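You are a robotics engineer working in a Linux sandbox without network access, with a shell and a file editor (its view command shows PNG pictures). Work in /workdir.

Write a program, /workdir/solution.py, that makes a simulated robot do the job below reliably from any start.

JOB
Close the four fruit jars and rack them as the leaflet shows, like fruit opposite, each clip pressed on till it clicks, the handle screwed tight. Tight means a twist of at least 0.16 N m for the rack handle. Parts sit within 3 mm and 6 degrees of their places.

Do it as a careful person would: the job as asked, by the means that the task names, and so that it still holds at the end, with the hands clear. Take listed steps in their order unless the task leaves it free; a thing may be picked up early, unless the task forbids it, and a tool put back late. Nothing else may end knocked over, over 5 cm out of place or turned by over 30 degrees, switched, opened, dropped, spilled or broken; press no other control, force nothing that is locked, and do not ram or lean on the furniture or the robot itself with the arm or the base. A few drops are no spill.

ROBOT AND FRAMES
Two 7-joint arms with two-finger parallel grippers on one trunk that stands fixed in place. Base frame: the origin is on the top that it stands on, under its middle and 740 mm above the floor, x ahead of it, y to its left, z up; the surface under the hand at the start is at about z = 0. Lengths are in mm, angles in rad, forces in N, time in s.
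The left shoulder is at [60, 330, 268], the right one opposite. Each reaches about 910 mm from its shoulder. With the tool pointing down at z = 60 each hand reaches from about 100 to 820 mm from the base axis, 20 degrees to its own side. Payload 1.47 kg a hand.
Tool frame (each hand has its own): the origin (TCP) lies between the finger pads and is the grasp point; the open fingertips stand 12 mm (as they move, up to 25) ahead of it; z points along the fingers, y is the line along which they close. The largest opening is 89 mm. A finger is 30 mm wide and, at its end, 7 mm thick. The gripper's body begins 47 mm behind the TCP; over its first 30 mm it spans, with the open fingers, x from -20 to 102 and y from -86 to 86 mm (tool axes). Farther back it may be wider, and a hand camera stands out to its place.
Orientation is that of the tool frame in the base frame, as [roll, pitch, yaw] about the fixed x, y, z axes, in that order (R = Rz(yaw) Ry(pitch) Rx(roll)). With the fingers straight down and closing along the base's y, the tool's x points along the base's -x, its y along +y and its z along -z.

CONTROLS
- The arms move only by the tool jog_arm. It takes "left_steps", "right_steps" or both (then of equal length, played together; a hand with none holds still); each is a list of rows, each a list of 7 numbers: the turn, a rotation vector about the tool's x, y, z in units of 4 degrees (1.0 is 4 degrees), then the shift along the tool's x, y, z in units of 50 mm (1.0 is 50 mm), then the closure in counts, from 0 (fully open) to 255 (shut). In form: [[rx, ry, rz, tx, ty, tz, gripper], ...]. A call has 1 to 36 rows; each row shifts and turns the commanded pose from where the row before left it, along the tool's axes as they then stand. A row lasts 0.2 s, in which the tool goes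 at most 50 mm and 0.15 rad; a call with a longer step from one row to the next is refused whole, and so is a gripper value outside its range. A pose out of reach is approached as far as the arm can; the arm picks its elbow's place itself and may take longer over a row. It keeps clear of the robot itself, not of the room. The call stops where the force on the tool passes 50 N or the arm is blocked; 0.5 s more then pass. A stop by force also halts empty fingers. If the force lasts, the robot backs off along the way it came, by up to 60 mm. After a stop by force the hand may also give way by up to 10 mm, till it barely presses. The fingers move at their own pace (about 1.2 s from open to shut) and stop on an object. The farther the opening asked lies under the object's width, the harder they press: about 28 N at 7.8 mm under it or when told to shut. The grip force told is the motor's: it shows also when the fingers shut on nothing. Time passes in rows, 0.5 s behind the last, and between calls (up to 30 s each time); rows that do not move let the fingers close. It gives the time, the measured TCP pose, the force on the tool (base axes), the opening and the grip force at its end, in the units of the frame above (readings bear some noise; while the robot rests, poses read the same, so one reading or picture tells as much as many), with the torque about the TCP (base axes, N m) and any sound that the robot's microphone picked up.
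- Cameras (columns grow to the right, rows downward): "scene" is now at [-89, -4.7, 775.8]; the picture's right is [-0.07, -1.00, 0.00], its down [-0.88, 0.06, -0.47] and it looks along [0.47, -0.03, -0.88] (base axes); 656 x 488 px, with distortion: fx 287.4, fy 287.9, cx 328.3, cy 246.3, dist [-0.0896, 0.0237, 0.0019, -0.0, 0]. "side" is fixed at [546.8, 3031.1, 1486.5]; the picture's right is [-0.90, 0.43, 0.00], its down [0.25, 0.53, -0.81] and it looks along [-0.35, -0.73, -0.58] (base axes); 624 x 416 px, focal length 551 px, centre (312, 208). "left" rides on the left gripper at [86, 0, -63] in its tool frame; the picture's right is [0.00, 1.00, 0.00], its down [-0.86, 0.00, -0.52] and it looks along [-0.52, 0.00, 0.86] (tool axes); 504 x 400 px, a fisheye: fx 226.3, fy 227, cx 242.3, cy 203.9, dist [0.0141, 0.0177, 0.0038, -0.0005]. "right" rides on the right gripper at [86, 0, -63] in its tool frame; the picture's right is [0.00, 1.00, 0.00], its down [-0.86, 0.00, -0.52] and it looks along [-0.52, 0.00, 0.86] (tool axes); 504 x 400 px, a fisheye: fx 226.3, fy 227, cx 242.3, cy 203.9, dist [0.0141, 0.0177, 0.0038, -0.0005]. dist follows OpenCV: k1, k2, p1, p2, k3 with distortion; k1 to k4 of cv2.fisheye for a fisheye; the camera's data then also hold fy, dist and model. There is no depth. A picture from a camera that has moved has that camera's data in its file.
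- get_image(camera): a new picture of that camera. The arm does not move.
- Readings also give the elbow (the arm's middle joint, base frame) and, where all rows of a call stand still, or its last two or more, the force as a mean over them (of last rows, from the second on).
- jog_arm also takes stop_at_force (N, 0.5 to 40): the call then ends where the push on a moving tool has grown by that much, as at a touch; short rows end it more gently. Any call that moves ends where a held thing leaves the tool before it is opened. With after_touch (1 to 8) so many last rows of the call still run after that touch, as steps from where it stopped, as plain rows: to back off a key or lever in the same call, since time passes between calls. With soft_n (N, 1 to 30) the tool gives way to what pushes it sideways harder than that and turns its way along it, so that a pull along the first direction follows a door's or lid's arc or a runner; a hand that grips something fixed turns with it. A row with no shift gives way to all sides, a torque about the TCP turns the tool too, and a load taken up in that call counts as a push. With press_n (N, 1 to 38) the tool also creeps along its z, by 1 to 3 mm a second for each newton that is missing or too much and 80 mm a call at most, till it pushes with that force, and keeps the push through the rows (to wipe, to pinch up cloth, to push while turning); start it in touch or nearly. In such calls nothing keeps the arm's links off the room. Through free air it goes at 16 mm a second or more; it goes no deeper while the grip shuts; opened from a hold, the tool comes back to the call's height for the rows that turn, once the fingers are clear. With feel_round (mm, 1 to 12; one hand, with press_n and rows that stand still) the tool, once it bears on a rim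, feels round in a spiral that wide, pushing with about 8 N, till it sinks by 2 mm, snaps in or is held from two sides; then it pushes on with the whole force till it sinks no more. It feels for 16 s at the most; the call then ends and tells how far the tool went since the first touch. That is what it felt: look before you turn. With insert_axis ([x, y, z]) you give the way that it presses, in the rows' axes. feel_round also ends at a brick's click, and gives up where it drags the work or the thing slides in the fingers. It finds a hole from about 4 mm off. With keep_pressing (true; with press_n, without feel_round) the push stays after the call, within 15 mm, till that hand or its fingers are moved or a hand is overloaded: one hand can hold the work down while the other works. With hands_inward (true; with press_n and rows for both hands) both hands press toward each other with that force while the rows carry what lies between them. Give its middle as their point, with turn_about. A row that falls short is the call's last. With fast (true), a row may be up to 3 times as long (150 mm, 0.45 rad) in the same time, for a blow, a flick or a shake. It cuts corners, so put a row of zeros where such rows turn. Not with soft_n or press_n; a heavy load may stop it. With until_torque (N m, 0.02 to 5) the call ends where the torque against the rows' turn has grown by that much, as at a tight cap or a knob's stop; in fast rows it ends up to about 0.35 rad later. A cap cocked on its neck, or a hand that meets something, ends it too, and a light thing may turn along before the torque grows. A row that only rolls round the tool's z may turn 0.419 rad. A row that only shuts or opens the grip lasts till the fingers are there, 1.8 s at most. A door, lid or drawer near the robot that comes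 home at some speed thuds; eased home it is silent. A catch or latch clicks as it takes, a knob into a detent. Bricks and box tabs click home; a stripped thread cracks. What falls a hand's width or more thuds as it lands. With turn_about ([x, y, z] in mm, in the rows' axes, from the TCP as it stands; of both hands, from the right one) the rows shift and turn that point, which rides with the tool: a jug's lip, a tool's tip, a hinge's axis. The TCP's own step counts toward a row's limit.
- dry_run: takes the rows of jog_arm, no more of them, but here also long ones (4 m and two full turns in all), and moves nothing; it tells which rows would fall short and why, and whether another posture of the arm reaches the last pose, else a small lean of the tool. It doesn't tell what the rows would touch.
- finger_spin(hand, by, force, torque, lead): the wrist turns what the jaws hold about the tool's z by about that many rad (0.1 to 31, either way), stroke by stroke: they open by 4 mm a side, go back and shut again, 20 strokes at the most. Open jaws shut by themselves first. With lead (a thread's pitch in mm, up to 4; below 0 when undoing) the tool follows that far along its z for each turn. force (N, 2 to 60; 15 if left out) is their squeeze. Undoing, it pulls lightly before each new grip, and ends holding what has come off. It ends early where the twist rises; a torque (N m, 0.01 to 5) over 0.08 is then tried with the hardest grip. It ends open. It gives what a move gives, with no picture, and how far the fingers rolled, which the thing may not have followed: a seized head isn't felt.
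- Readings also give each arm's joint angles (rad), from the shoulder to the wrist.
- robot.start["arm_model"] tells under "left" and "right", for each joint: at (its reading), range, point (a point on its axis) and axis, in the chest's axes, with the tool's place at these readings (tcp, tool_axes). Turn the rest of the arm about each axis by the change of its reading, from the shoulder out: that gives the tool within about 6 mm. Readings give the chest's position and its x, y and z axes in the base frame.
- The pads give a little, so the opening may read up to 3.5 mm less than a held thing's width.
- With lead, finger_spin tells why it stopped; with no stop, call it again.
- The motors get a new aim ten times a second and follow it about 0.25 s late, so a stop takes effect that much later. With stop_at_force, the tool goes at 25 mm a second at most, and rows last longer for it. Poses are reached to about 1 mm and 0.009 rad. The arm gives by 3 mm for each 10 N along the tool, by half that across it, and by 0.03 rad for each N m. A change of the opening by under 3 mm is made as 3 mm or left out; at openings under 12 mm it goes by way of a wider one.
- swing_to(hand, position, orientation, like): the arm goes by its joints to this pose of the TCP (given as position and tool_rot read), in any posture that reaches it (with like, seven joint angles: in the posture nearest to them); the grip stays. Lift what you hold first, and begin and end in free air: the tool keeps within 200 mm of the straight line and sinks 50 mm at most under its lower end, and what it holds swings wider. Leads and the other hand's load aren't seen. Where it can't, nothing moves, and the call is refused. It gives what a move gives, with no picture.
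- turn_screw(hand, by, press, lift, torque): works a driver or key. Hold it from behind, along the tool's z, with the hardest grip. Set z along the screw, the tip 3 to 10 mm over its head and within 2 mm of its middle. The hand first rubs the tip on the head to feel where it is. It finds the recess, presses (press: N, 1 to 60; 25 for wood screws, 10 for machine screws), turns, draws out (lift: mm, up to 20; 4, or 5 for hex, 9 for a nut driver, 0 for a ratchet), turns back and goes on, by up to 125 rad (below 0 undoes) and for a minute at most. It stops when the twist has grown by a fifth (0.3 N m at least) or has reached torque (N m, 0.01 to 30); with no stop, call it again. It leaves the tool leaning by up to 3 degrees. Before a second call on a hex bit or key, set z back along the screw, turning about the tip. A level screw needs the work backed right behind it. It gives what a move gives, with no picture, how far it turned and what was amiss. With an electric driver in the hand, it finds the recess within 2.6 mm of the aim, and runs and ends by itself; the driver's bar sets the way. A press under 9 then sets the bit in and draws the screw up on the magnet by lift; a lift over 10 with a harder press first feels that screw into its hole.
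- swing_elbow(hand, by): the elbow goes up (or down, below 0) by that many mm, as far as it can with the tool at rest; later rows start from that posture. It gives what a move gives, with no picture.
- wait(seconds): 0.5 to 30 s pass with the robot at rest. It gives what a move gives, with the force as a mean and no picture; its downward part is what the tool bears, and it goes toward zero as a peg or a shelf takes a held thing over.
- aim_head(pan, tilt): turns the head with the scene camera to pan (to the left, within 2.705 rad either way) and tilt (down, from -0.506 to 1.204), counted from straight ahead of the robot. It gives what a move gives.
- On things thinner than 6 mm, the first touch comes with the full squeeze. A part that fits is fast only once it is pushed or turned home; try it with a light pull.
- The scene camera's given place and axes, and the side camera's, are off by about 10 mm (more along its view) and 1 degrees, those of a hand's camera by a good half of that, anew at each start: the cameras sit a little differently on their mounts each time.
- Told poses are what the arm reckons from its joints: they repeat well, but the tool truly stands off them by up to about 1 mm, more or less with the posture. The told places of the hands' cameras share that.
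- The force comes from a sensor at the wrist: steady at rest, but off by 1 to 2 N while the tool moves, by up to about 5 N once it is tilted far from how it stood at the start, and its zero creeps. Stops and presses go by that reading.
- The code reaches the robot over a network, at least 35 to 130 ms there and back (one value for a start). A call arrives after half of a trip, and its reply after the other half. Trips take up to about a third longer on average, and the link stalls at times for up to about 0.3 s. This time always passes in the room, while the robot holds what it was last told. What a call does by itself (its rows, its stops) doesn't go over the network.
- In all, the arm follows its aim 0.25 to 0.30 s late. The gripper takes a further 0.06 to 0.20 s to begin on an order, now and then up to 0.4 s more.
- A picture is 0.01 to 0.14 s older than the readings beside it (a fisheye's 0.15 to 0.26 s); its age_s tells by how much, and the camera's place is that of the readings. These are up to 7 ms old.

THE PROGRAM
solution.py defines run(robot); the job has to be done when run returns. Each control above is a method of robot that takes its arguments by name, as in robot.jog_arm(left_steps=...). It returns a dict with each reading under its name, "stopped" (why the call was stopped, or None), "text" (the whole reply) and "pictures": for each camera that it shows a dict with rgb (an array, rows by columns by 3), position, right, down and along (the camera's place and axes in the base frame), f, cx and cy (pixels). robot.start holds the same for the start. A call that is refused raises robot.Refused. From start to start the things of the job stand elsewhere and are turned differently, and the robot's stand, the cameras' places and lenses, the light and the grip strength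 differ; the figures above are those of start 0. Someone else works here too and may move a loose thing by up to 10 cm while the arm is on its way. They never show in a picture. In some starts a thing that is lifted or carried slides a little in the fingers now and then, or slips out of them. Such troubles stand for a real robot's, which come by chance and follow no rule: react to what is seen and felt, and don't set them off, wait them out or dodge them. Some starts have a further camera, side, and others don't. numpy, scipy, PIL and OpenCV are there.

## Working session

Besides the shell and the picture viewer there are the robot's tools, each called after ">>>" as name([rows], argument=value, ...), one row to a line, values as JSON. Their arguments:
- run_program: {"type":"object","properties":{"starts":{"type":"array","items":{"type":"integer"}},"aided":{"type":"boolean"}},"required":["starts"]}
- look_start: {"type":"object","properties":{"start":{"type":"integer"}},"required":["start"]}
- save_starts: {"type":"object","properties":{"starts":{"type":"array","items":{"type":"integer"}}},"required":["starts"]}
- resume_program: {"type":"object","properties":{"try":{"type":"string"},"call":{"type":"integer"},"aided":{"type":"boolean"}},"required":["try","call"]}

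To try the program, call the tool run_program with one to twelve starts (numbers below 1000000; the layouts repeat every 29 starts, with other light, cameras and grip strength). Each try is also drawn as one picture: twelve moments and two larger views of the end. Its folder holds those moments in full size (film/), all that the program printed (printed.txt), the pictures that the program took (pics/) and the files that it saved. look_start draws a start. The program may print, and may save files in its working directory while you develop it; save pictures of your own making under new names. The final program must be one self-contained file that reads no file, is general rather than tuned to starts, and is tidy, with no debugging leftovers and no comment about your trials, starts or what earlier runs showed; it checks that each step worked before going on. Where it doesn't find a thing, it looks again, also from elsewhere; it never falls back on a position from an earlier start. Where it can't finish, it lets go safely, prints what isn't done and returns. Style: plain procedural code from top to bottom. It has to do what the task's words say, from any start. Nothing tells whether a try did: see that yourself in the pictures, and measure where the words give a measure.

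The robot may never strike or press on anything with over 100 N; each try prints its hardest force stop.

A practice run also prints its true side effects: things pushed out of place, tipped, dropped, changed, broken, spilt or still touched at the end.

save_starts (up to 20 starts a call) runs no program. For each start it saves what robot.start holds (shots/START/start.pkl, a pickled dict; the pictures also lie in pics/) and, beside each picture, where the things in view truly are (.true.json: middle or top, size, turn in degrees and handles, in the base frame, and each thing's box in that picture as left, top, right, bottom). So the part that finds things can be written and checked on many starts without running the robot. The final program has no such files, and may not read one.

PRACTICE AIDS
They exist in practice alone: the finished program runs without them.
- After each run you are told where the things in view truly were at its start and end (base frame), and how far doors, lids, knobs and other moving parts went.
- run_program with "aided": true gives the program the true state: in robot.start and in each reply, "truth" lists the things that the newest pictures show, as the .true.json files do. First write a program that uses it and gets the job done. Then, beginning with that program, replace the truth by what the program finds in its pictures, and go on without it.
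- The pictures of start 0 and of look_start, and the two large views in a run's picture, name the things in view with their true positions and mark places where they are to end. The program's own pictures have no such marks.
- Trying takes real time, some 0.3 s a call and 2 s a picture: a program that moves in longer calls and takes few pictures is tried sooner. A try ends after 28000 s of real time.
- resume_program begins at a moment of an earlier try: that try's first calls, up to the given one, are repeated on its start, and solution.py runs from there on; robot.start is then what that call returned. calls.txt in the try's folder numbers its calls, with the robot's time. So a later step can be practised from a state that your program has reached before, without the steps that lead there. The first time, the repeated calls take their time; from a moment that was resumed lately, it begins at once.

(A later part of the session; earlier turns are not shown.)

View /workdir/v/a.png

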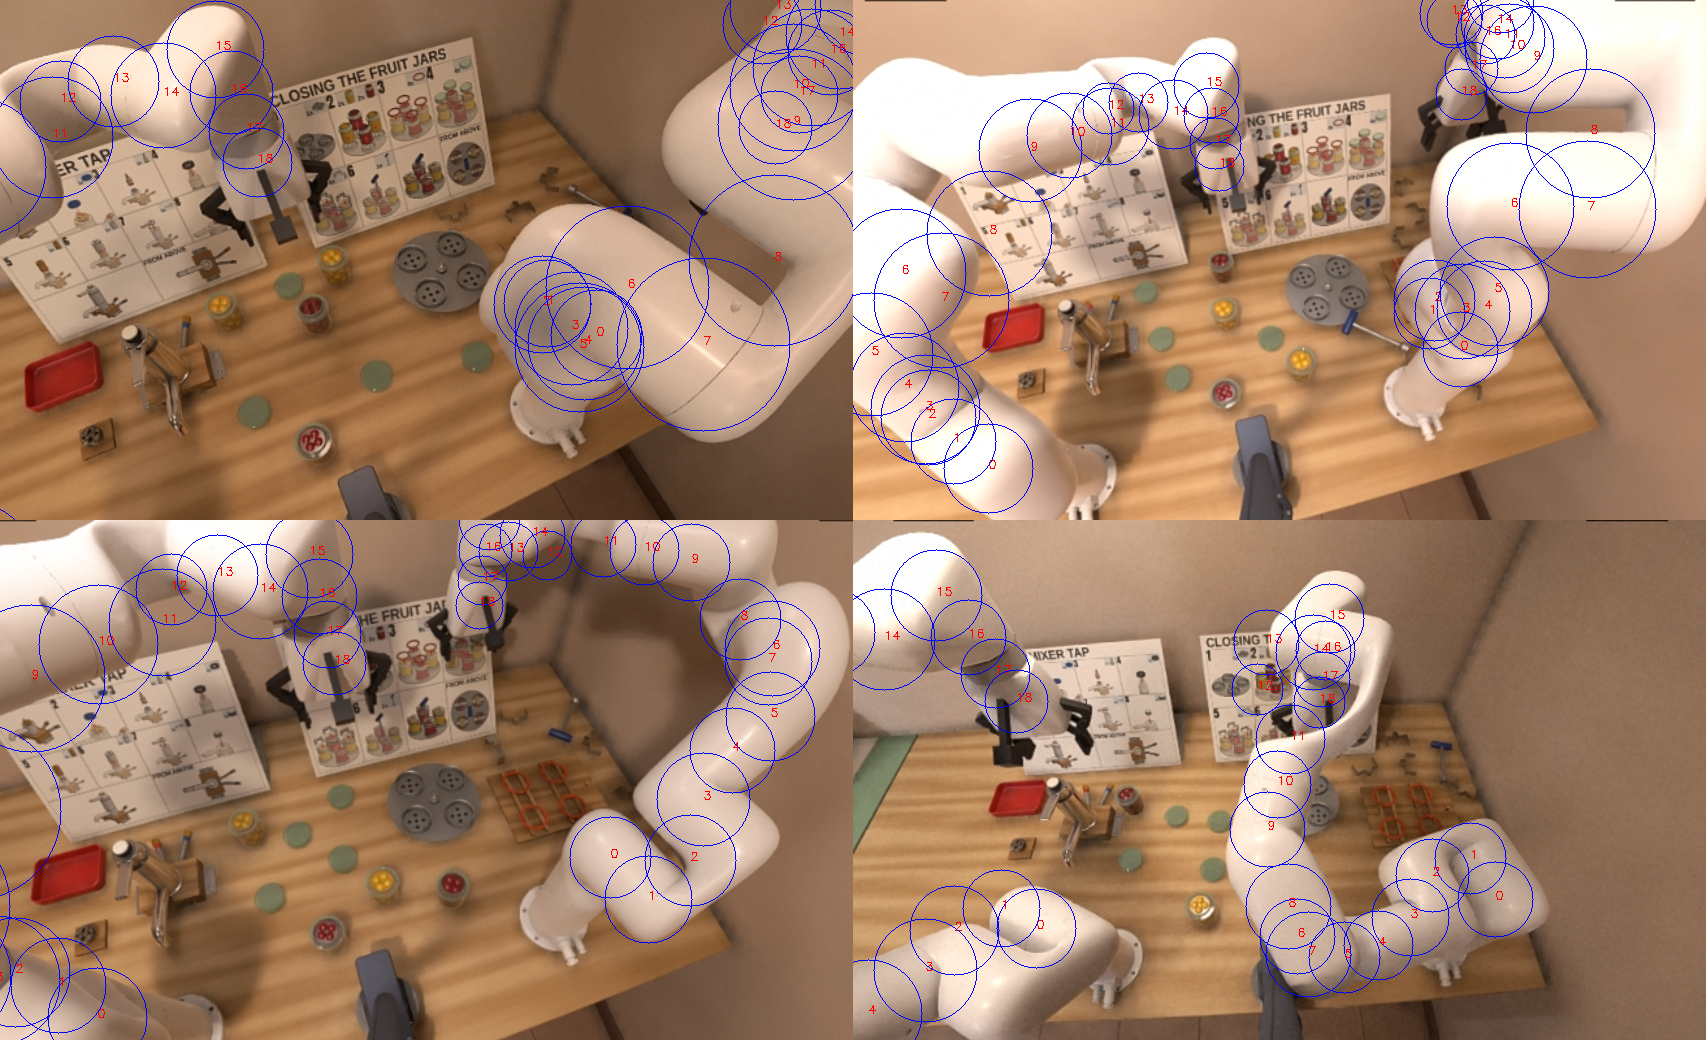

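```bash
cd /workdir && ls && cat src/p1_motion.py
```

```text
c0.npy
cal1.py
cam.py
kin.py
m1.py
m2.py
m3.py
mont.py
pics
runs
shots
solution.py
src
start0
summ.py
v
x1.py
x2.py
x3.py
x4.py
x5.py
xlib.py
xw.py
"""Close four fruit jars and rack them: jars, rings, lids, clips, then the handle.

Lengths are in mm and forces in N. A pose is a pair (position, rotation matrix).
"""
import cv2
import numpy as np
from scipy import ndimage
from scipy.optimize import least_squares
from scipy.spatial.transform import Rotation

HANDS = ("left", "right")
UP = np.array([0.0, 0.0, 1.0])
DOWN = np.diag([-1.0, 1.0, -1.0])
OPEN = 88.8
CAMERA_AT = np.array([86.0, 0.0, -63.0])
CAMERA_ALONG = np.array([-0.516, 0.0, 0.8566])

state = {}  # the robot, its last reading, and per hand: model, aim, opening, load, camera
world = {}  # what has been seen: walls, obstacles, the rack and the parts


class Trouble(Exception):
    """A step did not work out; the caller may look again and retry."""


# ---------------------------------------------------------------- geometry

def turn(axis, degrees):
    return Rotation.from_rotvec(np.asarray(axis, float) * np.radians(degrees)).as_matrix()


def unit(v):
    return v / (np.linalg.norm(v, axis=-1, keepdims=True) + 1e-12)


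def heading(degrees):
    return np.array([np.cos(np.radians(degrees)), np.sin(np.radians(degrees)), 0.0])


def bearing(v):
    return float(np.degrees(np.arctan2(v[1], v[0])))


def at_height(p, z):
    return np.array([p[0], p[1], z], float)


def apart(p, q):
    return float(np.hypot(p[0] - q[0], p[1] - q[1]))


def angle_between(r0, r1):
    return float(np.degrees(Rotation.from_matrix(r0.T @ r1).magnitude()))


def tip_reach(width):
    """How far the fingertips stand ahead of the TCP at this opening."""
    return float(np.interp(width, [0, 6, 16, 26, 37, 47, 58, 68, 78, 89],
                           [23.9, 24.3, 24.8, 24.6, 23.9, 23.0, 21.2, 18.8, 15.8, 11.8]))


# ---------------------------------------------------------------- kinematics

def load_arm(start, hand):
    model = start["arm_model"][hand]
    chest = np.array(start["chest position"])
    axes = unit(np.array(model["axis"]))
    cross = np.array([np.cross(np.eye(3), axis) for axis in axes])
    return {"at": np.array(model["at"]), "range": np.array(model["range"]), "axes": axes,
            "points": np.array(model["point"]) + chest, "cross": cross, "cross2": cross @ cross,
            "tcp": np.array(model["tcp"]) + chest, "side": float(np.sign(axes[0, 2])),
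            "tool": Rotation.from_matrix(np.array(model["tool_axes"]).T).as_matrix()}


def forward(hand, q):
    """Tool positions, tool rotations, joint points and joint axes for rows of joint angles."""
    arm = state[hand]["arm"]
    change = (np.atleast_2d(q) - arm["at"])[:, :, None, None]
    n = len(change)
    rot, shift = np.tile(np.eye(3), (n, 1, 1)), np.zeros((n, 3))
    points, axes = np.empty((n, 7, 3)), np.empty((n, 7, 3))
    for j in range(7):
        points[:, j] = rot @ arm["points"][j] + shift
        axes[:, j] = rot @ arm["axes"][j]
        rot = rot @ (np.eye(3) + np.sin(change[:, j]) * arm["cross"][j]
                     + (1 - np.cos(change[:, j])) * arm["cross2"][j])
        shift = points[:, j] - rot @ arm["points"][j]
    return rot @ arm["tcp"] + shift, rot @ arm["tool"], points, axes


def inverse(hand, p, r, q, steps=25):
    """Joint angles for the poses (p, r) from the guesses q; the third joint keeps its guess."""
    q = np.array(np.atleast_2d(q), float)
    for _ in range(steps):
        now_p, now_r, points, axes = forward(hand, q)
        twist = Rotation.from_matrix(r @ now_r.transpose(0, 2, 1)).as_rotvec()
        error = np.concatenate([(p - now_p) / 300, twist], 1)
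        jac = np.concatenate([np.cross(axes, now_p[:, None] - points) / 300, axes], 2)
        jac[:, 2] = 0
        gram = jac.transpose(0, 2, 1) @ jac + 3e-4 * np.eye(6)
        step = (jac @ np.linalg.solve(gram, error[..., None]))[..., 0]
        q += step * np.minimum(1, 0.5 / (np.abs(step).max(1, keepdims=True) + 1e-9))
    q[:, ::2] = (q[:, ::2] + np.pi) % (2 * np.pi) - np.pi
    return q, (np.abs(error).max(1) < 2e-3) & (limit_margin(hand, q) > 0.1)


def limit_margin(hand, q):
    limits = state[hand]["arm"]["range"]
    return np.minimum(q - limits[:, 0], limits[:, 1] - q).min(-1)


def postures(hand, p, r):
    """Elbow-up postures for the poses (p, r): their joint angles and the pose each belongs to."""
    arm = state[hand]["arm"]
    wrist = p - 250 * r[:, :, 2] - arm["points"][0]
    facing = arm["side"] * np.arctan2(wrist[:, 1], wrist[:, 0])
    styles = [(0.0, roll) for roll in (0.0, 1.6, -1.6, 3.0)] + [(s, 0.0) for s in (0.5, -0.5, 1.0, -1.0)]
    guesses = np.array([[a - 0.8 * swivel, -0.2, swivel, 2.0, roll, 1.0 if abs(roll) < 2 else -0.8, 0.0]
                        for a in facing for swivel, roll in styles])
    index = np.repeat(np.arange(len(p)), len(styles))
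    _, now_r, _, axes = forward(hand, guesses)
    twist = Rotation.from_matrix(r[index] @ now_r.transpose(0, 2, 1)).as_rotvec()
    guesses[:, 6] = (twist * axes[:, 6]).sum(1)
    q, good = inverse(hand, p[index], r[index], guesses)
    good &= (q[:, 3] > 0.55) & (np.abs(q[:, 0]) < 2.5)
    return q[good], index[good]


def awkwardness(hand, q):
    """A cost that is small for plain postures away from the joints' ends and full stretch."""
    return (0.5 * np.abs(q[:, 2]) + 0.3 * np.abs(q[:, 4]) + 4 * np.maximum(0, 0.45 - limit_margin(hand, q))
            + 2 * np.maximum(0, 1.0 - q[:, 3]) + np.maximum(0, 0.3 - q[:, 5]))


# ---------------------------------------------------------------- clearance

def hand_balls(width):
    """The gripper and its camera as balls (x, y, z, radius) in the tool frame."""
    tip, y = tip_reach(width), width / 2
    balls = [(0, 0, -150, 42), (0, 0, -112, 40), (86, 0, -72, 22), (48, 0, -92, 16), (0, 0, -67, 21)]
    for s in (-1, 1):
        balls += [(x, s * (y + 3.5), tip - back, 4) for x in (-11, 0, 11) for back in (4, 13)]
        balls += [(x, s * (y + 6), tip - 28, 7) for x in (-8, 8)]
        balls += [(0, s * (y + 10), tip - 46, 15), (0, s * (44 + y / 2), -62, 20), (0, s * 30, -80, 26)]
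    return np.array(balls, float)


def place_balls(balls, p, r):
    centres = p[:, None] + np.einsum("nij,kj->nki", r, balls[:, :3])
    return centres, balls[:, 3]


def arm_balls(hand, q):
    """The arm's links as balls, from the shoulder to the wrist, and the tool poses."""
    p, r, points, axes = forward(hand, q)
    side = state[hand]["arm"]["side"]
    shoulder, elbow, wrist, flange = points[:, 1], points[:, 3], points[:, 5], points[:, 6]
    upper, fore, z = axes[:, 2] * side, axes[:, 4] * side, r[:, :, 2]
    a2, a4, a6 = axes[:, 1] * side, axes[:, 3] * side, axes[:, 5] * side
    root = wrist - 342.5 * fore
    balls = [(shoulder, 56), (shoulder + 85 * a2, 56), (shoulder + 85 * a2 + 80 * upper, 56),
             (shoulder + 25 * a2 + 135 * upper, 56), (shoulder + 190 * upper, 50),
             (shoulder + 250 * upper, 54), (elbow, 56), (elbow - 85 * a4, 56),
             (root + 70 * fore - 75 * a4, 56), (root + 120 * fore - 10 * a4, 54), (root + 180 * fore, 46),
             (root + 235 * fore, 44), (root + 285 * fore - 60 * a6, 34), (wrist - 60 * a6, 42), (wrist, 48),
             (flange - 125 * z, 40), (flange - 90 * z, 47), (flange - 45 * z, 44)]
    return np.stack([c for c, _ in balls], 1), np.array([size for _, size in balls], float), p, r


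def gap_to_room(centres, radii, skip=()):
    """Per row, the least gap from the balls to the walls, the leaflets and all that stands about."""
    gap = np.full(centres.shape[:2], 200.0)
    for planes in world["solids"]:
        gap = np.minimum(gap, (centres @ planes[:, :3].T - planes[:, 3]).max(-1) - radii)
    low = centres[..., 2] - radii < 330
    posts = obstacle_posts(skip)
    points, sizes = centres[low].astype(np.float32), np.broadcast_to(radii, low.shape)[low]
    if len(points):
        near = ((posts[:, :2] + posts[:, 2:3] > points[:, :2].min(0) - 100)
                & (posts[:, :2] - posts[:, 2:3] < points[:, :2].max(0) + 100)).all(1)
        least = np.full(len(points), 200, np.float32)
        for x, y, radius, top in posts[near]:
            side = np.hypot(points[:, 0] - x, points[:, 1] - y) - radius
            above = points[:, 2] - top
            outside = np.hypot(np.maximum(side, 0), np.maximum(above, 0))
            least = np.minimum(least, outside + np.minimum(np.maximum(side, above), 0))
        gap[low] = np.minimum(gap[low], least - sizes)
    return gap.min(1)


def gap_between(centres, radii, others, other_radii):
    distance = np.linalg.norm(centres[:, :, None] - others[..., None, :, :], axis=-1)
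    return (distance - radii[:, None] - other_radii).min((1, 2))


def hand_gap(p, r, width, skip=()):
    """The gripper's gap to the room and the bench; only the fingers may come down to the bench."""
    centres, radii = place_balls(hand_balls(width), p, r)
    floor = (centres[:, :, 2] - radii)[:, radii > 10].min(1)
    return np.minimum(gap_to_room(centres, radii, skip), floor)


def arm_gap(hand, q):
    """The gap of the arm's links to the room, and of arm and gripper to the rest of the robot."""
    centres, radii, p, r = arm_balls(hand, q)
    gap = np.minimum(gap_to_room(centres[:, 2:], radii[2:]), (centres[:, 4:, 2] - radii[4:]).min(1)) - 8
    balls = hand_balls(60)
    grip, grip_radii = place_balls(balls[balls[:, 3] > 10], p, r)
    whole, whole_radii = np.concatenate([centres[:, 2:], grip], 1), np.r_[radii[2:], grip_radii]
    gap = np.minimum(gap, gap_between(whole[:, 10:], whole_radii[10:], centres[:, :5], radii[:5]) - 8)
    gap = np.minimum(gap, gap_between(grip, grip_radii, centres[:, 5:12], radii[5:12]))
    other = HANDS[hand == "left"]
    links, link_radii, other_p, other_r = arm_balls(other, joints(other))
    fingers, finger_radii = place_balls(balls[balls[:, 3] > 10], other_p, other_r)
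    mast = np.array([[-0.15 * z + 20, 0, z] for z in range(150, 850, 70)])
    rest = np.concatenate([links[0], fingers[0], mast])
    return np.minimum(gap, gap_between(whole, whole_radii, rest, np.r_[link_radii, finger_radii, [55] * len(mast)]) - 25)


def travel_gap(hand, q):
    """The least gap of arm, gripper and load at each posture; negative too where a load would tip."""
    p, r, _, _ = forward(hand, q)
    load = state[hand]["load"]
    balls = hand_balls(reading(hand, "grip_width"))
    balls = np.concatenate([balls[balls[:, 3] > 5], [[0, 0, 12, 16]]] + ([load["balls"]] if load else []))
    centres, radii = place_balls(balls, p, r)
    gap = np.minimum(gap_to_room(centres, radii), (centres[:, :, 2] - radii).min(1))
    if load and load["level"]:
        gap = np.minimum(gap, (-r[:, 2, 2] - np.cos(np.radians(9))) * 3000)
    return np.minimum(gap, arm_gap(hand, q))


# ---------------------------------------------------------------- moving

def command(name, **arguments):
    try:
        reply = getattr(state["robot"], name)(**arguments)
    except state["robot"].Refused as refusal:
        raise Trouble(f"{name} was refused: {refusal}") from None
    if "left_position" in reply:
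        state["reading"] = reply
    return reply


def reading(hand, name):
    return state["reading"][f"{hand}_{name}"]


def joints(hand):
    return np.array(reading(hand, "joint angles"))


def pose(hand):
    return np.array(reading(hand, "position")), Rotation.from_euler("xyz", reading(hand, "tool_rot")).as_matrix()


def counts(width):
    return float(np.clip(255 * (1 - width / OPEN), 0, 255))


def grip(hand, width):
    """Drive the fingers to this opening (0: the hardest grip) and return the opening they reach."""
    state[hand]["opening"] = width
    reply = command("jog_arm", **{f"{hand}_steps": [[0, 0, 0, 0, 0, 0, counts(width)]]})
    if reply["stopped"]:
        state[hand]["aim"] = pose(hand)
    return reading(hand, "grip_width")


def glide(hand, p, r=None, step=25.0, **options):
    """Move the tool on a straight line; returns the reply, whose "stopped" tells of a touch."""
    p0, r0 = state[hand]["aim"]
    r = r0 if r is None else r
    twist = Rotation.from_matrix(r0.T @ r).as_rotvec()
    n = int(np.clip(np.ceil(max(np.linalg.norm(p - p0) / step, np.linalg.norm(twist) / 0.1)), 1, 36))
    rows = [[*(np.degrees(twist / n) / 4).tolist(),
             *((p - p0) @ r0 @ Rotation.from_rotvec(twist * i / n).as_matrix() / n / 50).tolist(),
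             counts(state[hand]["opening"])] for i in range(n)]
    reply = command("jog_arm", **{f"{hand}_steps": rows}, **options)
    short = "out of reach" in reply["text"]
    state[hand]["aim"] = pose(hand) if reply["stopped"] or short else (np.array(p, float), r)
    if short and np.linalg.norm(pose(hand)[0] - p) > 3 and not reply["stopped"]:
        raise Trouble("the arm falls short")
    return reply


def settle(hand, p, r=None):
    """Go to a nearby pose in free air, and take out what the readings say is left over."""
    if glide(hand, p, r)["stopped"]:
        raise Trouble("the hand met something")
    for _ in range(2):
        error = p - pose(hand)[0]
        if np.linalg.norm(error) > 0.35:
            glide(hand, state[hand]["aim"][0] + error)


def feel(hand, p, force):
    """Move slowly to p, stopping at a touch of about that force; tells whether there was one."""
    return bool(glide(hand, p, step=2.0, stop_at_force=force)["stopped"])


def line_of(q0, q1):
    return np.linspace(q0, q1, int(np.abs(q1 - q0).max() / 0.07) + 3)


def free_legs(hand, legs, floors):
    """Which straight legs in joint space keep their distance; near tight ends less is asked."""
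    lines = [line_of(a, b) for a, b in legs]
    q = np.concatenate(lines)
    wanted = np.full(len(q), 22.0)
    for end, gap in floors:
        wanted = np.minimum(wanted, gap - 2 + 25 * np.abs(q - end)[:, :6].max(1))
    bad = travel_gap(hand, q) < wanted
    return np.array([not part.any() for part in np.split(bad, np.cumsum([len(line) for line in lines])[:-1])])


def find_route(hand, goal):
    """Postures that lead to the goal: straight, else by way of one or two raised postures."""
    start = joints(hand)
    floors = list(zip((start, goal), travel_gap(hand, np.array([start, goal]))))
    if free_legs(hand, [(start, goal)], floors)[0]:
        return [goal]
    random = np.random.default_rng(0)
    for spread in (0.15, 0.4, 0.8):
        share = random.uniform(0, 1, (60, 7))
        share[:30] = share[:30, :1].round()
        via = start + share * (goal - start)
        p, r, _, _ = forward(hand, via)
        p += random.normal(0, 150 * spread, p.shape) + UP * random.uniform(20, 200, (60, 1))
        if state[hand]["load"] and state[hand]["load"]["level"]:
            r = np.array([turn(UP, bearing(-x)) @ DOWN for x in r[:, :, 0]])
        via[:, 2] += random.normal(0, spread, 60)
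        via, good = inverse(hand, p, r, via, 15)
        via = via[good & (travel_gap(hand, via) > 25)]
        if not len(via):
            continue
        firsts = via[free_legs(hand, [(start, v) for v in via], floors)]
        lasts = via[free_legs(hand, [(v, goal) for v in via], floors)]
        length = lambda a, b: np.abs(a - start).sum() + np.abs(b - a).sum() + np.abs(goal - b).sum()
        pairs = sorted(((a, b) for a in firsts for b in lasts), key=lambda pair: length(*pair))[:60]
        if pairs:
            for (a, b), free in zip(pairs, free_legs(hand, pairs, floors)):
                if free:
                    return [a, goal] if np.allclose(a, b) else [a, b, goal]
    raise Trouble("no clear way for the arm")


def travel(hand, goal, p, r):
    """Swing the arm through free air into the posture goal, which holds the tool at (p, r)."""
    stops = [joints(hand)]
    for q in find_route(hand, goal):
        reach = np.abs(q - stops[-1]) / [0.9, 0.7, 0.9, 0.9, 1.5, 1.2, 2.6]
        stops += list(np.linspace(stops[-1], q, int(reach.max()) + 2)[1:])
    places, turns, _, _ = forward(hand, np.array(stops))
    places[-1], turns[-1] = p, r
    for q, place, rot in list(zip(stops, places, turns))[1:]:
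        reply = command("swing_to", hand=hand, position=place.tolist(), like=q.tolist(),
                        orientation=Rotation.from_matrix(rot).as_euler("xyz").tolist())
        state[hand]["aim"] = pose(hand) if reply["stopped"] else (place, rot)
        if reply["stopped"]:
            raise Trouble(reply["stopped"])


def rank_poses(hand, options, width, skip=(), least=1.0, most=40):
    """Sort out the options that the arm can take up; the best come first.

    An option holds the working pose "p", "r", the way "back" from it to where the hand hovers,
    and a "cost". Those returned also hold the hovering posture "q", and a cost raised by
    tight gaps and awkward postures.
    """
    p, r, back = (np.array([o[key] for o in options]) for key in ("p", "r", "back"))
    gap = np.min([hand_gap(p + share * back, r, width, skip) for share in (0, 0.15, 0.5, 1)], 0)
    cost = np.array([o["cost"] for o in options]) + 12 / (np.maximum(gap, 0) + 2)
    order = [i for i in np.argsort(cost) if gap[i] >= least]
    ranked = []
    for first in range(0, min(len(order), 6 * most), most):
        chosen = np.array(order[first:first + most])
        low, index = postures(hand, p[chosen], r[chosen])
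        if not len(low):
            continue
        index = chosen[index]
        high, good = inverse(hand, p[index] + back[index], r[index], low, 12)
        room = np.minimum(arm_gap(hand, low), arm_gap(hand, high))
        total = (cost[index] + np.maximum(awkwardness(hand, low), awkwardness(hand, high))
                 + 10 / (np.maximum(room, 0) + 5) + 0.06 * np.abs(high - joints(hand)).sum(1))
        good &= (room > 0) & (np.abs(high - low).max(1) < 1.0)
        ranked += [{**options[index[k]], "q": high[k], "cost": total[k], "gap": gap[index[k]], "number": index[k]}
                   for k in np.flatnonzero(good)]
        if len({o["number"] for o in ranked}) >= 6:
            break
    return sorted(ranked, key=lambda o: o["cost"])


def hover_at(hand, ranked, what):
    """Travel to the hovering pose of the first option that works, and return that option."""
    reason = "out of reach"
    for option in ranked[:6]:
        try:
            travel(hand, option["q"], option["p"] + option["back"], option["r"])
            return option
        except Trouble as trouble:
            reason = str(trouble)
            if "held thing" in reason:
                raise
    raise Trouble(f"can't get to {what}: {reason}")
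```

```bash
cd /workdir && cat xw.py && cat x5.py && cat cam.py && cat cal1.py && cat summ.py && cat mont.py
```

```text
import pickle
def begin(robot):
    state.clear(); world.clear()
    state.update(robot=robot,reading=robot.start)
    am=robot.start.get('arm_model') or pickle.load(open('/workdir/shots/0/start.pkl','rb'))['arm_model']
    for h in HANDS:
        w=reading(h,'grip_width')
        state[h]=dict(arm=load_arm({**robot.start,'arm_model':am},h),load=None,opening=0 if reading(h,'finger_force')>10 else w); state[h]['aim']=pose(h)
    s,c=np.cos(.35),np.sin(.35)
    world['solids']=[np.array([[0,1,0,-523.]]),np.array([[-1,0,0,-740.]]),np.array([[-s,0,c,-538*s],[0,1,0,110],[0,-1,0,295],[0,0,1,280]]),np.array([[-s,0,c,-500*s],[0,1,0,700],[0,-1,0,-220],[0,0,1,280]])]
    world['posts']=[[60,330,66,300],[60,-330,66,300],[0,0,60,200],[414,-76,97,30],[374,-31,30,85],[141,-62,30,70],[147,145,30,70],[424,327,30,70],[380,450,100,200]]
def obstacle_posts(skip): return np.array(world['posts'],float)
def extra(r): return [l for l in r['text'].split('\n') if l.split(':')[0] not in r or 'out of' in l]
def show(tag,h='right',i=None):
    r=state['reading']; t=r['truth'][i] if i is not None else None
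    print(tag,reading(h,'position'),'F',reading(h,'force'),'M',reading(h,'moment'),'w',reading(h,'grip_width'),(r['stopped'] or '')[:80],extra(r),(t['centre'],t['tilt'],t['yaw'],t['foot_top_z']) if t else '')
def pic(cam,name):
    r=state['robot'].get_image(camera=cam); P=r['pictures'][cam]
    cv2.imwrite(f'{name}.png',P['rgb'][:,:,::-1])
    pickle.dump({**P,'state':{k:v for k,v in state['reading'].items() if k not in('pictures',)},'truth':r.get('truth')},open(f'{name}.pkl','wb')); return P
def frame(z,y): z=np.array(z,float);y=np.array(y,float); return np.array([np.cross(y,z),y,z]).T
def goto(h,opts,w,**k):
    rk=rank_poses(h,opts,w,**k); o=hover_at(h,rk,'x'); print('hover',np.round(o['p']),np.round(o['q'],2),round(o['cost'],2),round(o['gap'],1),'dq',np.round(joints(h)-o['q'],2),np.round(pose(h)[0]-o['p']-o['back'],1)); return o
def up(h,d): return glide(h,state[h]['aim'][0]+UP*d)
def run(robot):
    begin(robot); h='right'
    O=np.array([-1,-1,0]); sock=np.array([373.2,-31.5,0])
    p,R=pose(h); d=heading(22); e=np.cross(d,UP); top=np.array([495.9,-260.1,0])
    glide(h,p-[0,0,100]); grip(h,74)
    t=np.radians(30); z=R[:,2]; tip=top+d*14+UP*(15*np.sin(t)+1.2); p=tip-z*20
    settle(h,p); show('settled'); print(p); grip(h,0); up(h,100); show('lift',i=14)
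    foot=top+d*28.5+UP*8; T0=turn(-e,90)
    opts=[dict(p=np.array(s)+turn(UP,a)@T0@(p-foot),r=turn(UP,a)@T0@R,back=UP*90,cost=0) for a in range(0,360,20) for s in([300,120,0],[440,100,0],[280,-170,0],[250,30,0])]
    o=goto(h,opts,78); glide(h,o['p']+UP*6); feel(h,o['p']-UP*4,3); show('down',i=14); pic(h,'c2'); grip(h,78); show('open',i=14); up(h,70); show('away',i=14)
    t=state['reading']['truth'][14]; c=O+np.array(t['centre'])*[1,1,0]
    o=goto(h,[dict(p=c+UP*54,r=turn(UP,t['yaw']+a)@DOWN,back=UP*60,cost=0) for a in(90,-90)],28); grip(h,28); pic(h,'c3a'); settle(h,c+UP*62); pic(h,'c3'); feel(h,c+UP*48,3); show('touch',i=14); up(h,.3); grip(h,0); show('grip',i=14); up(h,110); pic(h,'c4')
    o=goto(h,[dict(p=sock+UP*140,r=turn(UP,-92)@DOWN,back=UP*30,cost=0)],16); settle(h,o['p']); show('above',i=14); pic(h,'c5'); feel(h,sock+UP*110,3); show('touch',i=14)
    for k in range(24):
        r=up(h,-2); show('press',i=14)
        if r['right_force'][2]>40 or r['stopped']: break
    pic(h,'c6'); glide(h,pose(h)[0]); grip(h,30); up(h,50); show('end',i=14); pic(h,'c7')
import numpy as np, cv2, pickle
from scipy.spatial.transform import Rotation as Rot
from scipy.optimize import least_squares
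def load(f): return pickle.load(open(f if f.endswith('.pkl') else f+'.pkl','rb'))
def campose(P,c):
    R=np.array([P['right'],P['down'],P['along']]).T; U,_,V=np.linalg.svd(R); R=U@V
    return P['position']+R@c[:3],R@Rot.from_rotvec(c[3:6]).as_matrix()
def intr(P,c):
    e=list(c[6:])+[0]*4
    return P['f']+e[0],P['fy']+e[0],P['cx']+e[1],P['cy']+e[2],np.array(P['dist'])+[e[3],0,0,0]
def proj(P,X,c):
    p,R=campose(P,c); Y=(np.asarray(X,float)-p)@R; fx,fy,cx,cy,k=intr(P,c)
    r=np.hypot(Y[...,0],Y[...,1])+1e-9; t=np.arctan2(r,Y[...,2]); t2=t*t
    s=t*(1+t2*(k[0]+t2*(k[1]+t2*(k[2]+t2*k[3]))))/r
    return np.stack([fx*s*Y[...,0]+cx,fy*s*Y[...,1]+cy],-1)
def ray(P,uv,c):
    p,R=campose(P,c); fx,fy,cx,cy,k=intr(P,c); uv=np.asarray(uv,float)
    x=(uv[...,0]-cx)/fx;y=(uv[...,1]-cy)/fy; d=np.hypot(x,y)+1e-9; t=d.copy()
    for _ in range(8): t2=t*t; t=d/(1+t2*(k[0]+t2*(k[1]+t2*(k[2]+t2*k[3]))))
    return p,np.stack([np.sin(t)*x/d,np.sin(t)*y/d,np.cos(t)],-1)@R.T
def hit(P,uv,z,c):
    p,d=ray(P,uv,c); return p+d*((z-p[2])/d[...,2])[...,None]
def ortho(P,c,x0,y0,half,z,res=0.25,img=None):
    g=np.arange(-half,half,res); X,Y=np.meshgrid(x0-g,y0-g,indexing='ij')
    uv=proj(P,np.stack([X,Y,X*0+z],-1),c).astype(np.float32)
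    return cv2.remap(P['rgb'] if img is None else img,uv[...,0],uv[...,1],cv2.INTER_CUBIC)
def tri(obs,c):
    A=np.zeros((3,3));b=np.zeros(3)
    for P,uv in obs:
        p,d=ray(P,np.array(uv,float),c); M=np.eye(3)-np.outer(d,d); A+=M;b+=M@p
    X=np.linalg.solve(A,b); return X,[np.round(proj(P,X,c)-uv,1) for P,uv in obs]
def circ(x,y,z,r,n=72):
    a=np.linspace(0,2*np.pi,n); return np.stack([x+r*np.cos(a),y+r*np.sin(a),z+0*a],1)
def over(P,c,curves,cen,half=70,sc=4,gain=1.3,dots=True):
    u=np.round(proj(P,cen,c)).astype(int); x0,y0=u-half
    M=np.float32([[sc,0,-x0*sc+sc/2-.5],[0,sc,-y0*sc+sc/2-.5]])
    im=cv2.warpAffine(P['rgb'][:,:,::-1].copy(),M,(2*half*sc,2*half*sc),flags=cv2.INTER_CUBIC)
    im=np.clip(im*float(gain),0,255).astype(np.uint8)
    cols=[(0,255,255),(255,255,0),(255,0,255),(0,255,0),(0,0,255),(255,100,0)]
    for k,C in enumerate(curves):
        v=proj(P,C,c)@M[:,:2].T+M[:,2]
        for q in v: cv2.circle(im,tuple(np.round(q*4).astype(int)),4,cols[k%6],-1,cv2.LINE_AA,2)
    return im
def grid(ims,cols,out):
    h=max(i.shape[0] for i in ims); w=max(i.shape[1] for i in ims)
    M=np.zeros((-(-len(ims)//cols)*h,cols*w,3),np.uint8)
    for k,i in enumerate(ims): M[k//cols*h:k//cols*h+i.shape[0],k%cols*w:k%cols*w+i.shape[1]]=i
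    cv2.imwrite(out,M)
from cam import *
Ps=[load(f'runs/005_start0/rack{k}') for k in range(9)]
obs=[]
def holes(P):
    g=cv2.cvtColor(P['rgb'],cv2.COLOR_RGB2GRAY).astype(np.float32)
    bg=cv2.morphologyEx(cv2.GaussianBlur(g,(0,0),1),cv2.MORPH_CLOSE,cv2.getStructuringElement(cv2.MORPH_ELLIPSE,(21,21)))
    d=1-g/(bg+1); n,L,st,ce=cv2.connectedComponentsWithStats((d>0.35).astype(np.uint8)); out=[]
    for i in range(1,n):
        x,y,w,h,a=st[i]
        if 12<a<250 and a/(w*h)>.6 and .5<w/h<2:
            m=cv2.dilate((L==i).astype(np.uint8),np.ones((3,3)))>0; yy,xx=np.nonzero(m); ww=np.clip(d[m]-.12,0,.3)
            out.append([(xx*ww).sum()/ww.sum(),(yy*ww).sum()/ww.sum()])
    return np.array(out)
def model(x,y,yaw,z,r,s):
    out=[]
    for k in range(4):
        a=yaw+np.pi/4+k*np.pi/2; c=np.array([x+r*np.cos(a),y+r*np.sin(a),z]); out.append(c)
        for j in range(4): b=yaw+j*np.pi/2; out.append(c+[s*np.cos(b),s*np.sin(b),0])
    return np.array(out)
H=[holes(P) for P in Ps]
for ni in(0,4):
  x=np.r_[414,-76,np.radians(-93),4,62,14,np.zeros(6+ni)]
  for tol in(14,8,4,2,1.5):
    M=model(*x[:6]); pairs=[]
    for P,h in zip(Ps,H):
        u=proj(P,M,x[6:]); D=np.linalg.norm(u[:,None]-h[None],axis=2); i=np.nonzero(D.min(1)<tol)[0]; pairs.append((i,h[D.argmin(1)[i]]))
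    f=lambda x:np.concatenate([(proj(P,model(*x[:6])[i],x[6:])-h).ravel() for P,(i,h) in zip(Ps,pairs)])
    s=least_squares(f,x,loss='soft_l1',f_scale=.5,x_scale='jac'); x=s.x
  print(np.round(x,4),np.degrees(x[2]),[len(i) for i,h in pairs],s.fun.std())
  print(np.round(np.sqrt(np.diag(np.linalg.inv(s.jac.T@s.jac)))*s.fun.std(),4))
  for P,(i,h) in zip(Ps,pairs): e=proj(P,model(*x[:6])[i],x[6:])-h; print(np.round(e.mean(0),2),np.round(e.std(0),2),end=';')
  print()
  if ni==0: np.save('c0.npy',x[6:])
import json,glob,pickle
for s in range(29):
    T={}
    for f in glob.glob(f'shots/{s}/pics/*.true.json'):
        for t in json.load(open(f))['things']:
            T[(t['name'],tuple(t['centre']))]=t
    st=pickle.load(open(f'shots/{s}/start.pkl','rb'))
    print('==',s,len(T),st['left_position'],st['right_position'],st['chest position'])
    by={}
    for (n,c),t in sorted(T.items()):
        by.setdefault(n,[]).append((int(c[0]),int(c[1]),int(t['yaw']))+((t['tilt'],) if t['tilt'] not in(0,90) else ()))
    for n,v in by.items(): print('   ',n,v, [t['size'] for t in T.values() if t['name']==n][0])
import sys,cv2,numpy as np
# usage: mont.py out scale cols files...
out=sys.argv[1]; sc=float(sys.argv[2]); cols=int(sys.argv[3])
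ims=[]
for f in sys.argv[4:]:
    crop=None
    if '@' in f:
        f,c=f.split('@'); crop=list(map(int,c.split(',')))
    im=cv2.imread(f)
    if crop: im=im[crop[1]:crop[3],crop[0]:crop[2]]
    im=cv2.resize(im,None,fx=sc,fy=sc,interpolation=cv2.INTER_CUBIC if sc>=1 else cv2.INTER_AREA)
    lab='/'.join([p for p in f.split('/') if p not in('pics','runs','shots')])[-34:]
    cv2.putText(im,lab,(3,12),0,0.42,(0,0,0),3);cv2.putText(im,lab,(3,12),0,0.42,(0,255,255),1)
    ims.append(im)
h=max(i.shape[0] for i in ims); w=max(i.shape[1] for i in ims)
rows=(len(ims)+cols-1)//cols
M=np.zeros((rows*h,cols*w,3),np.uint8)
for k,i in enumerate(ims):
    M[k//cols*h:k//cols*h+i.shape[0],k%cols*w:k%cols*w+i.shape[1]]=i
cv2.imwrite(out,M)
```

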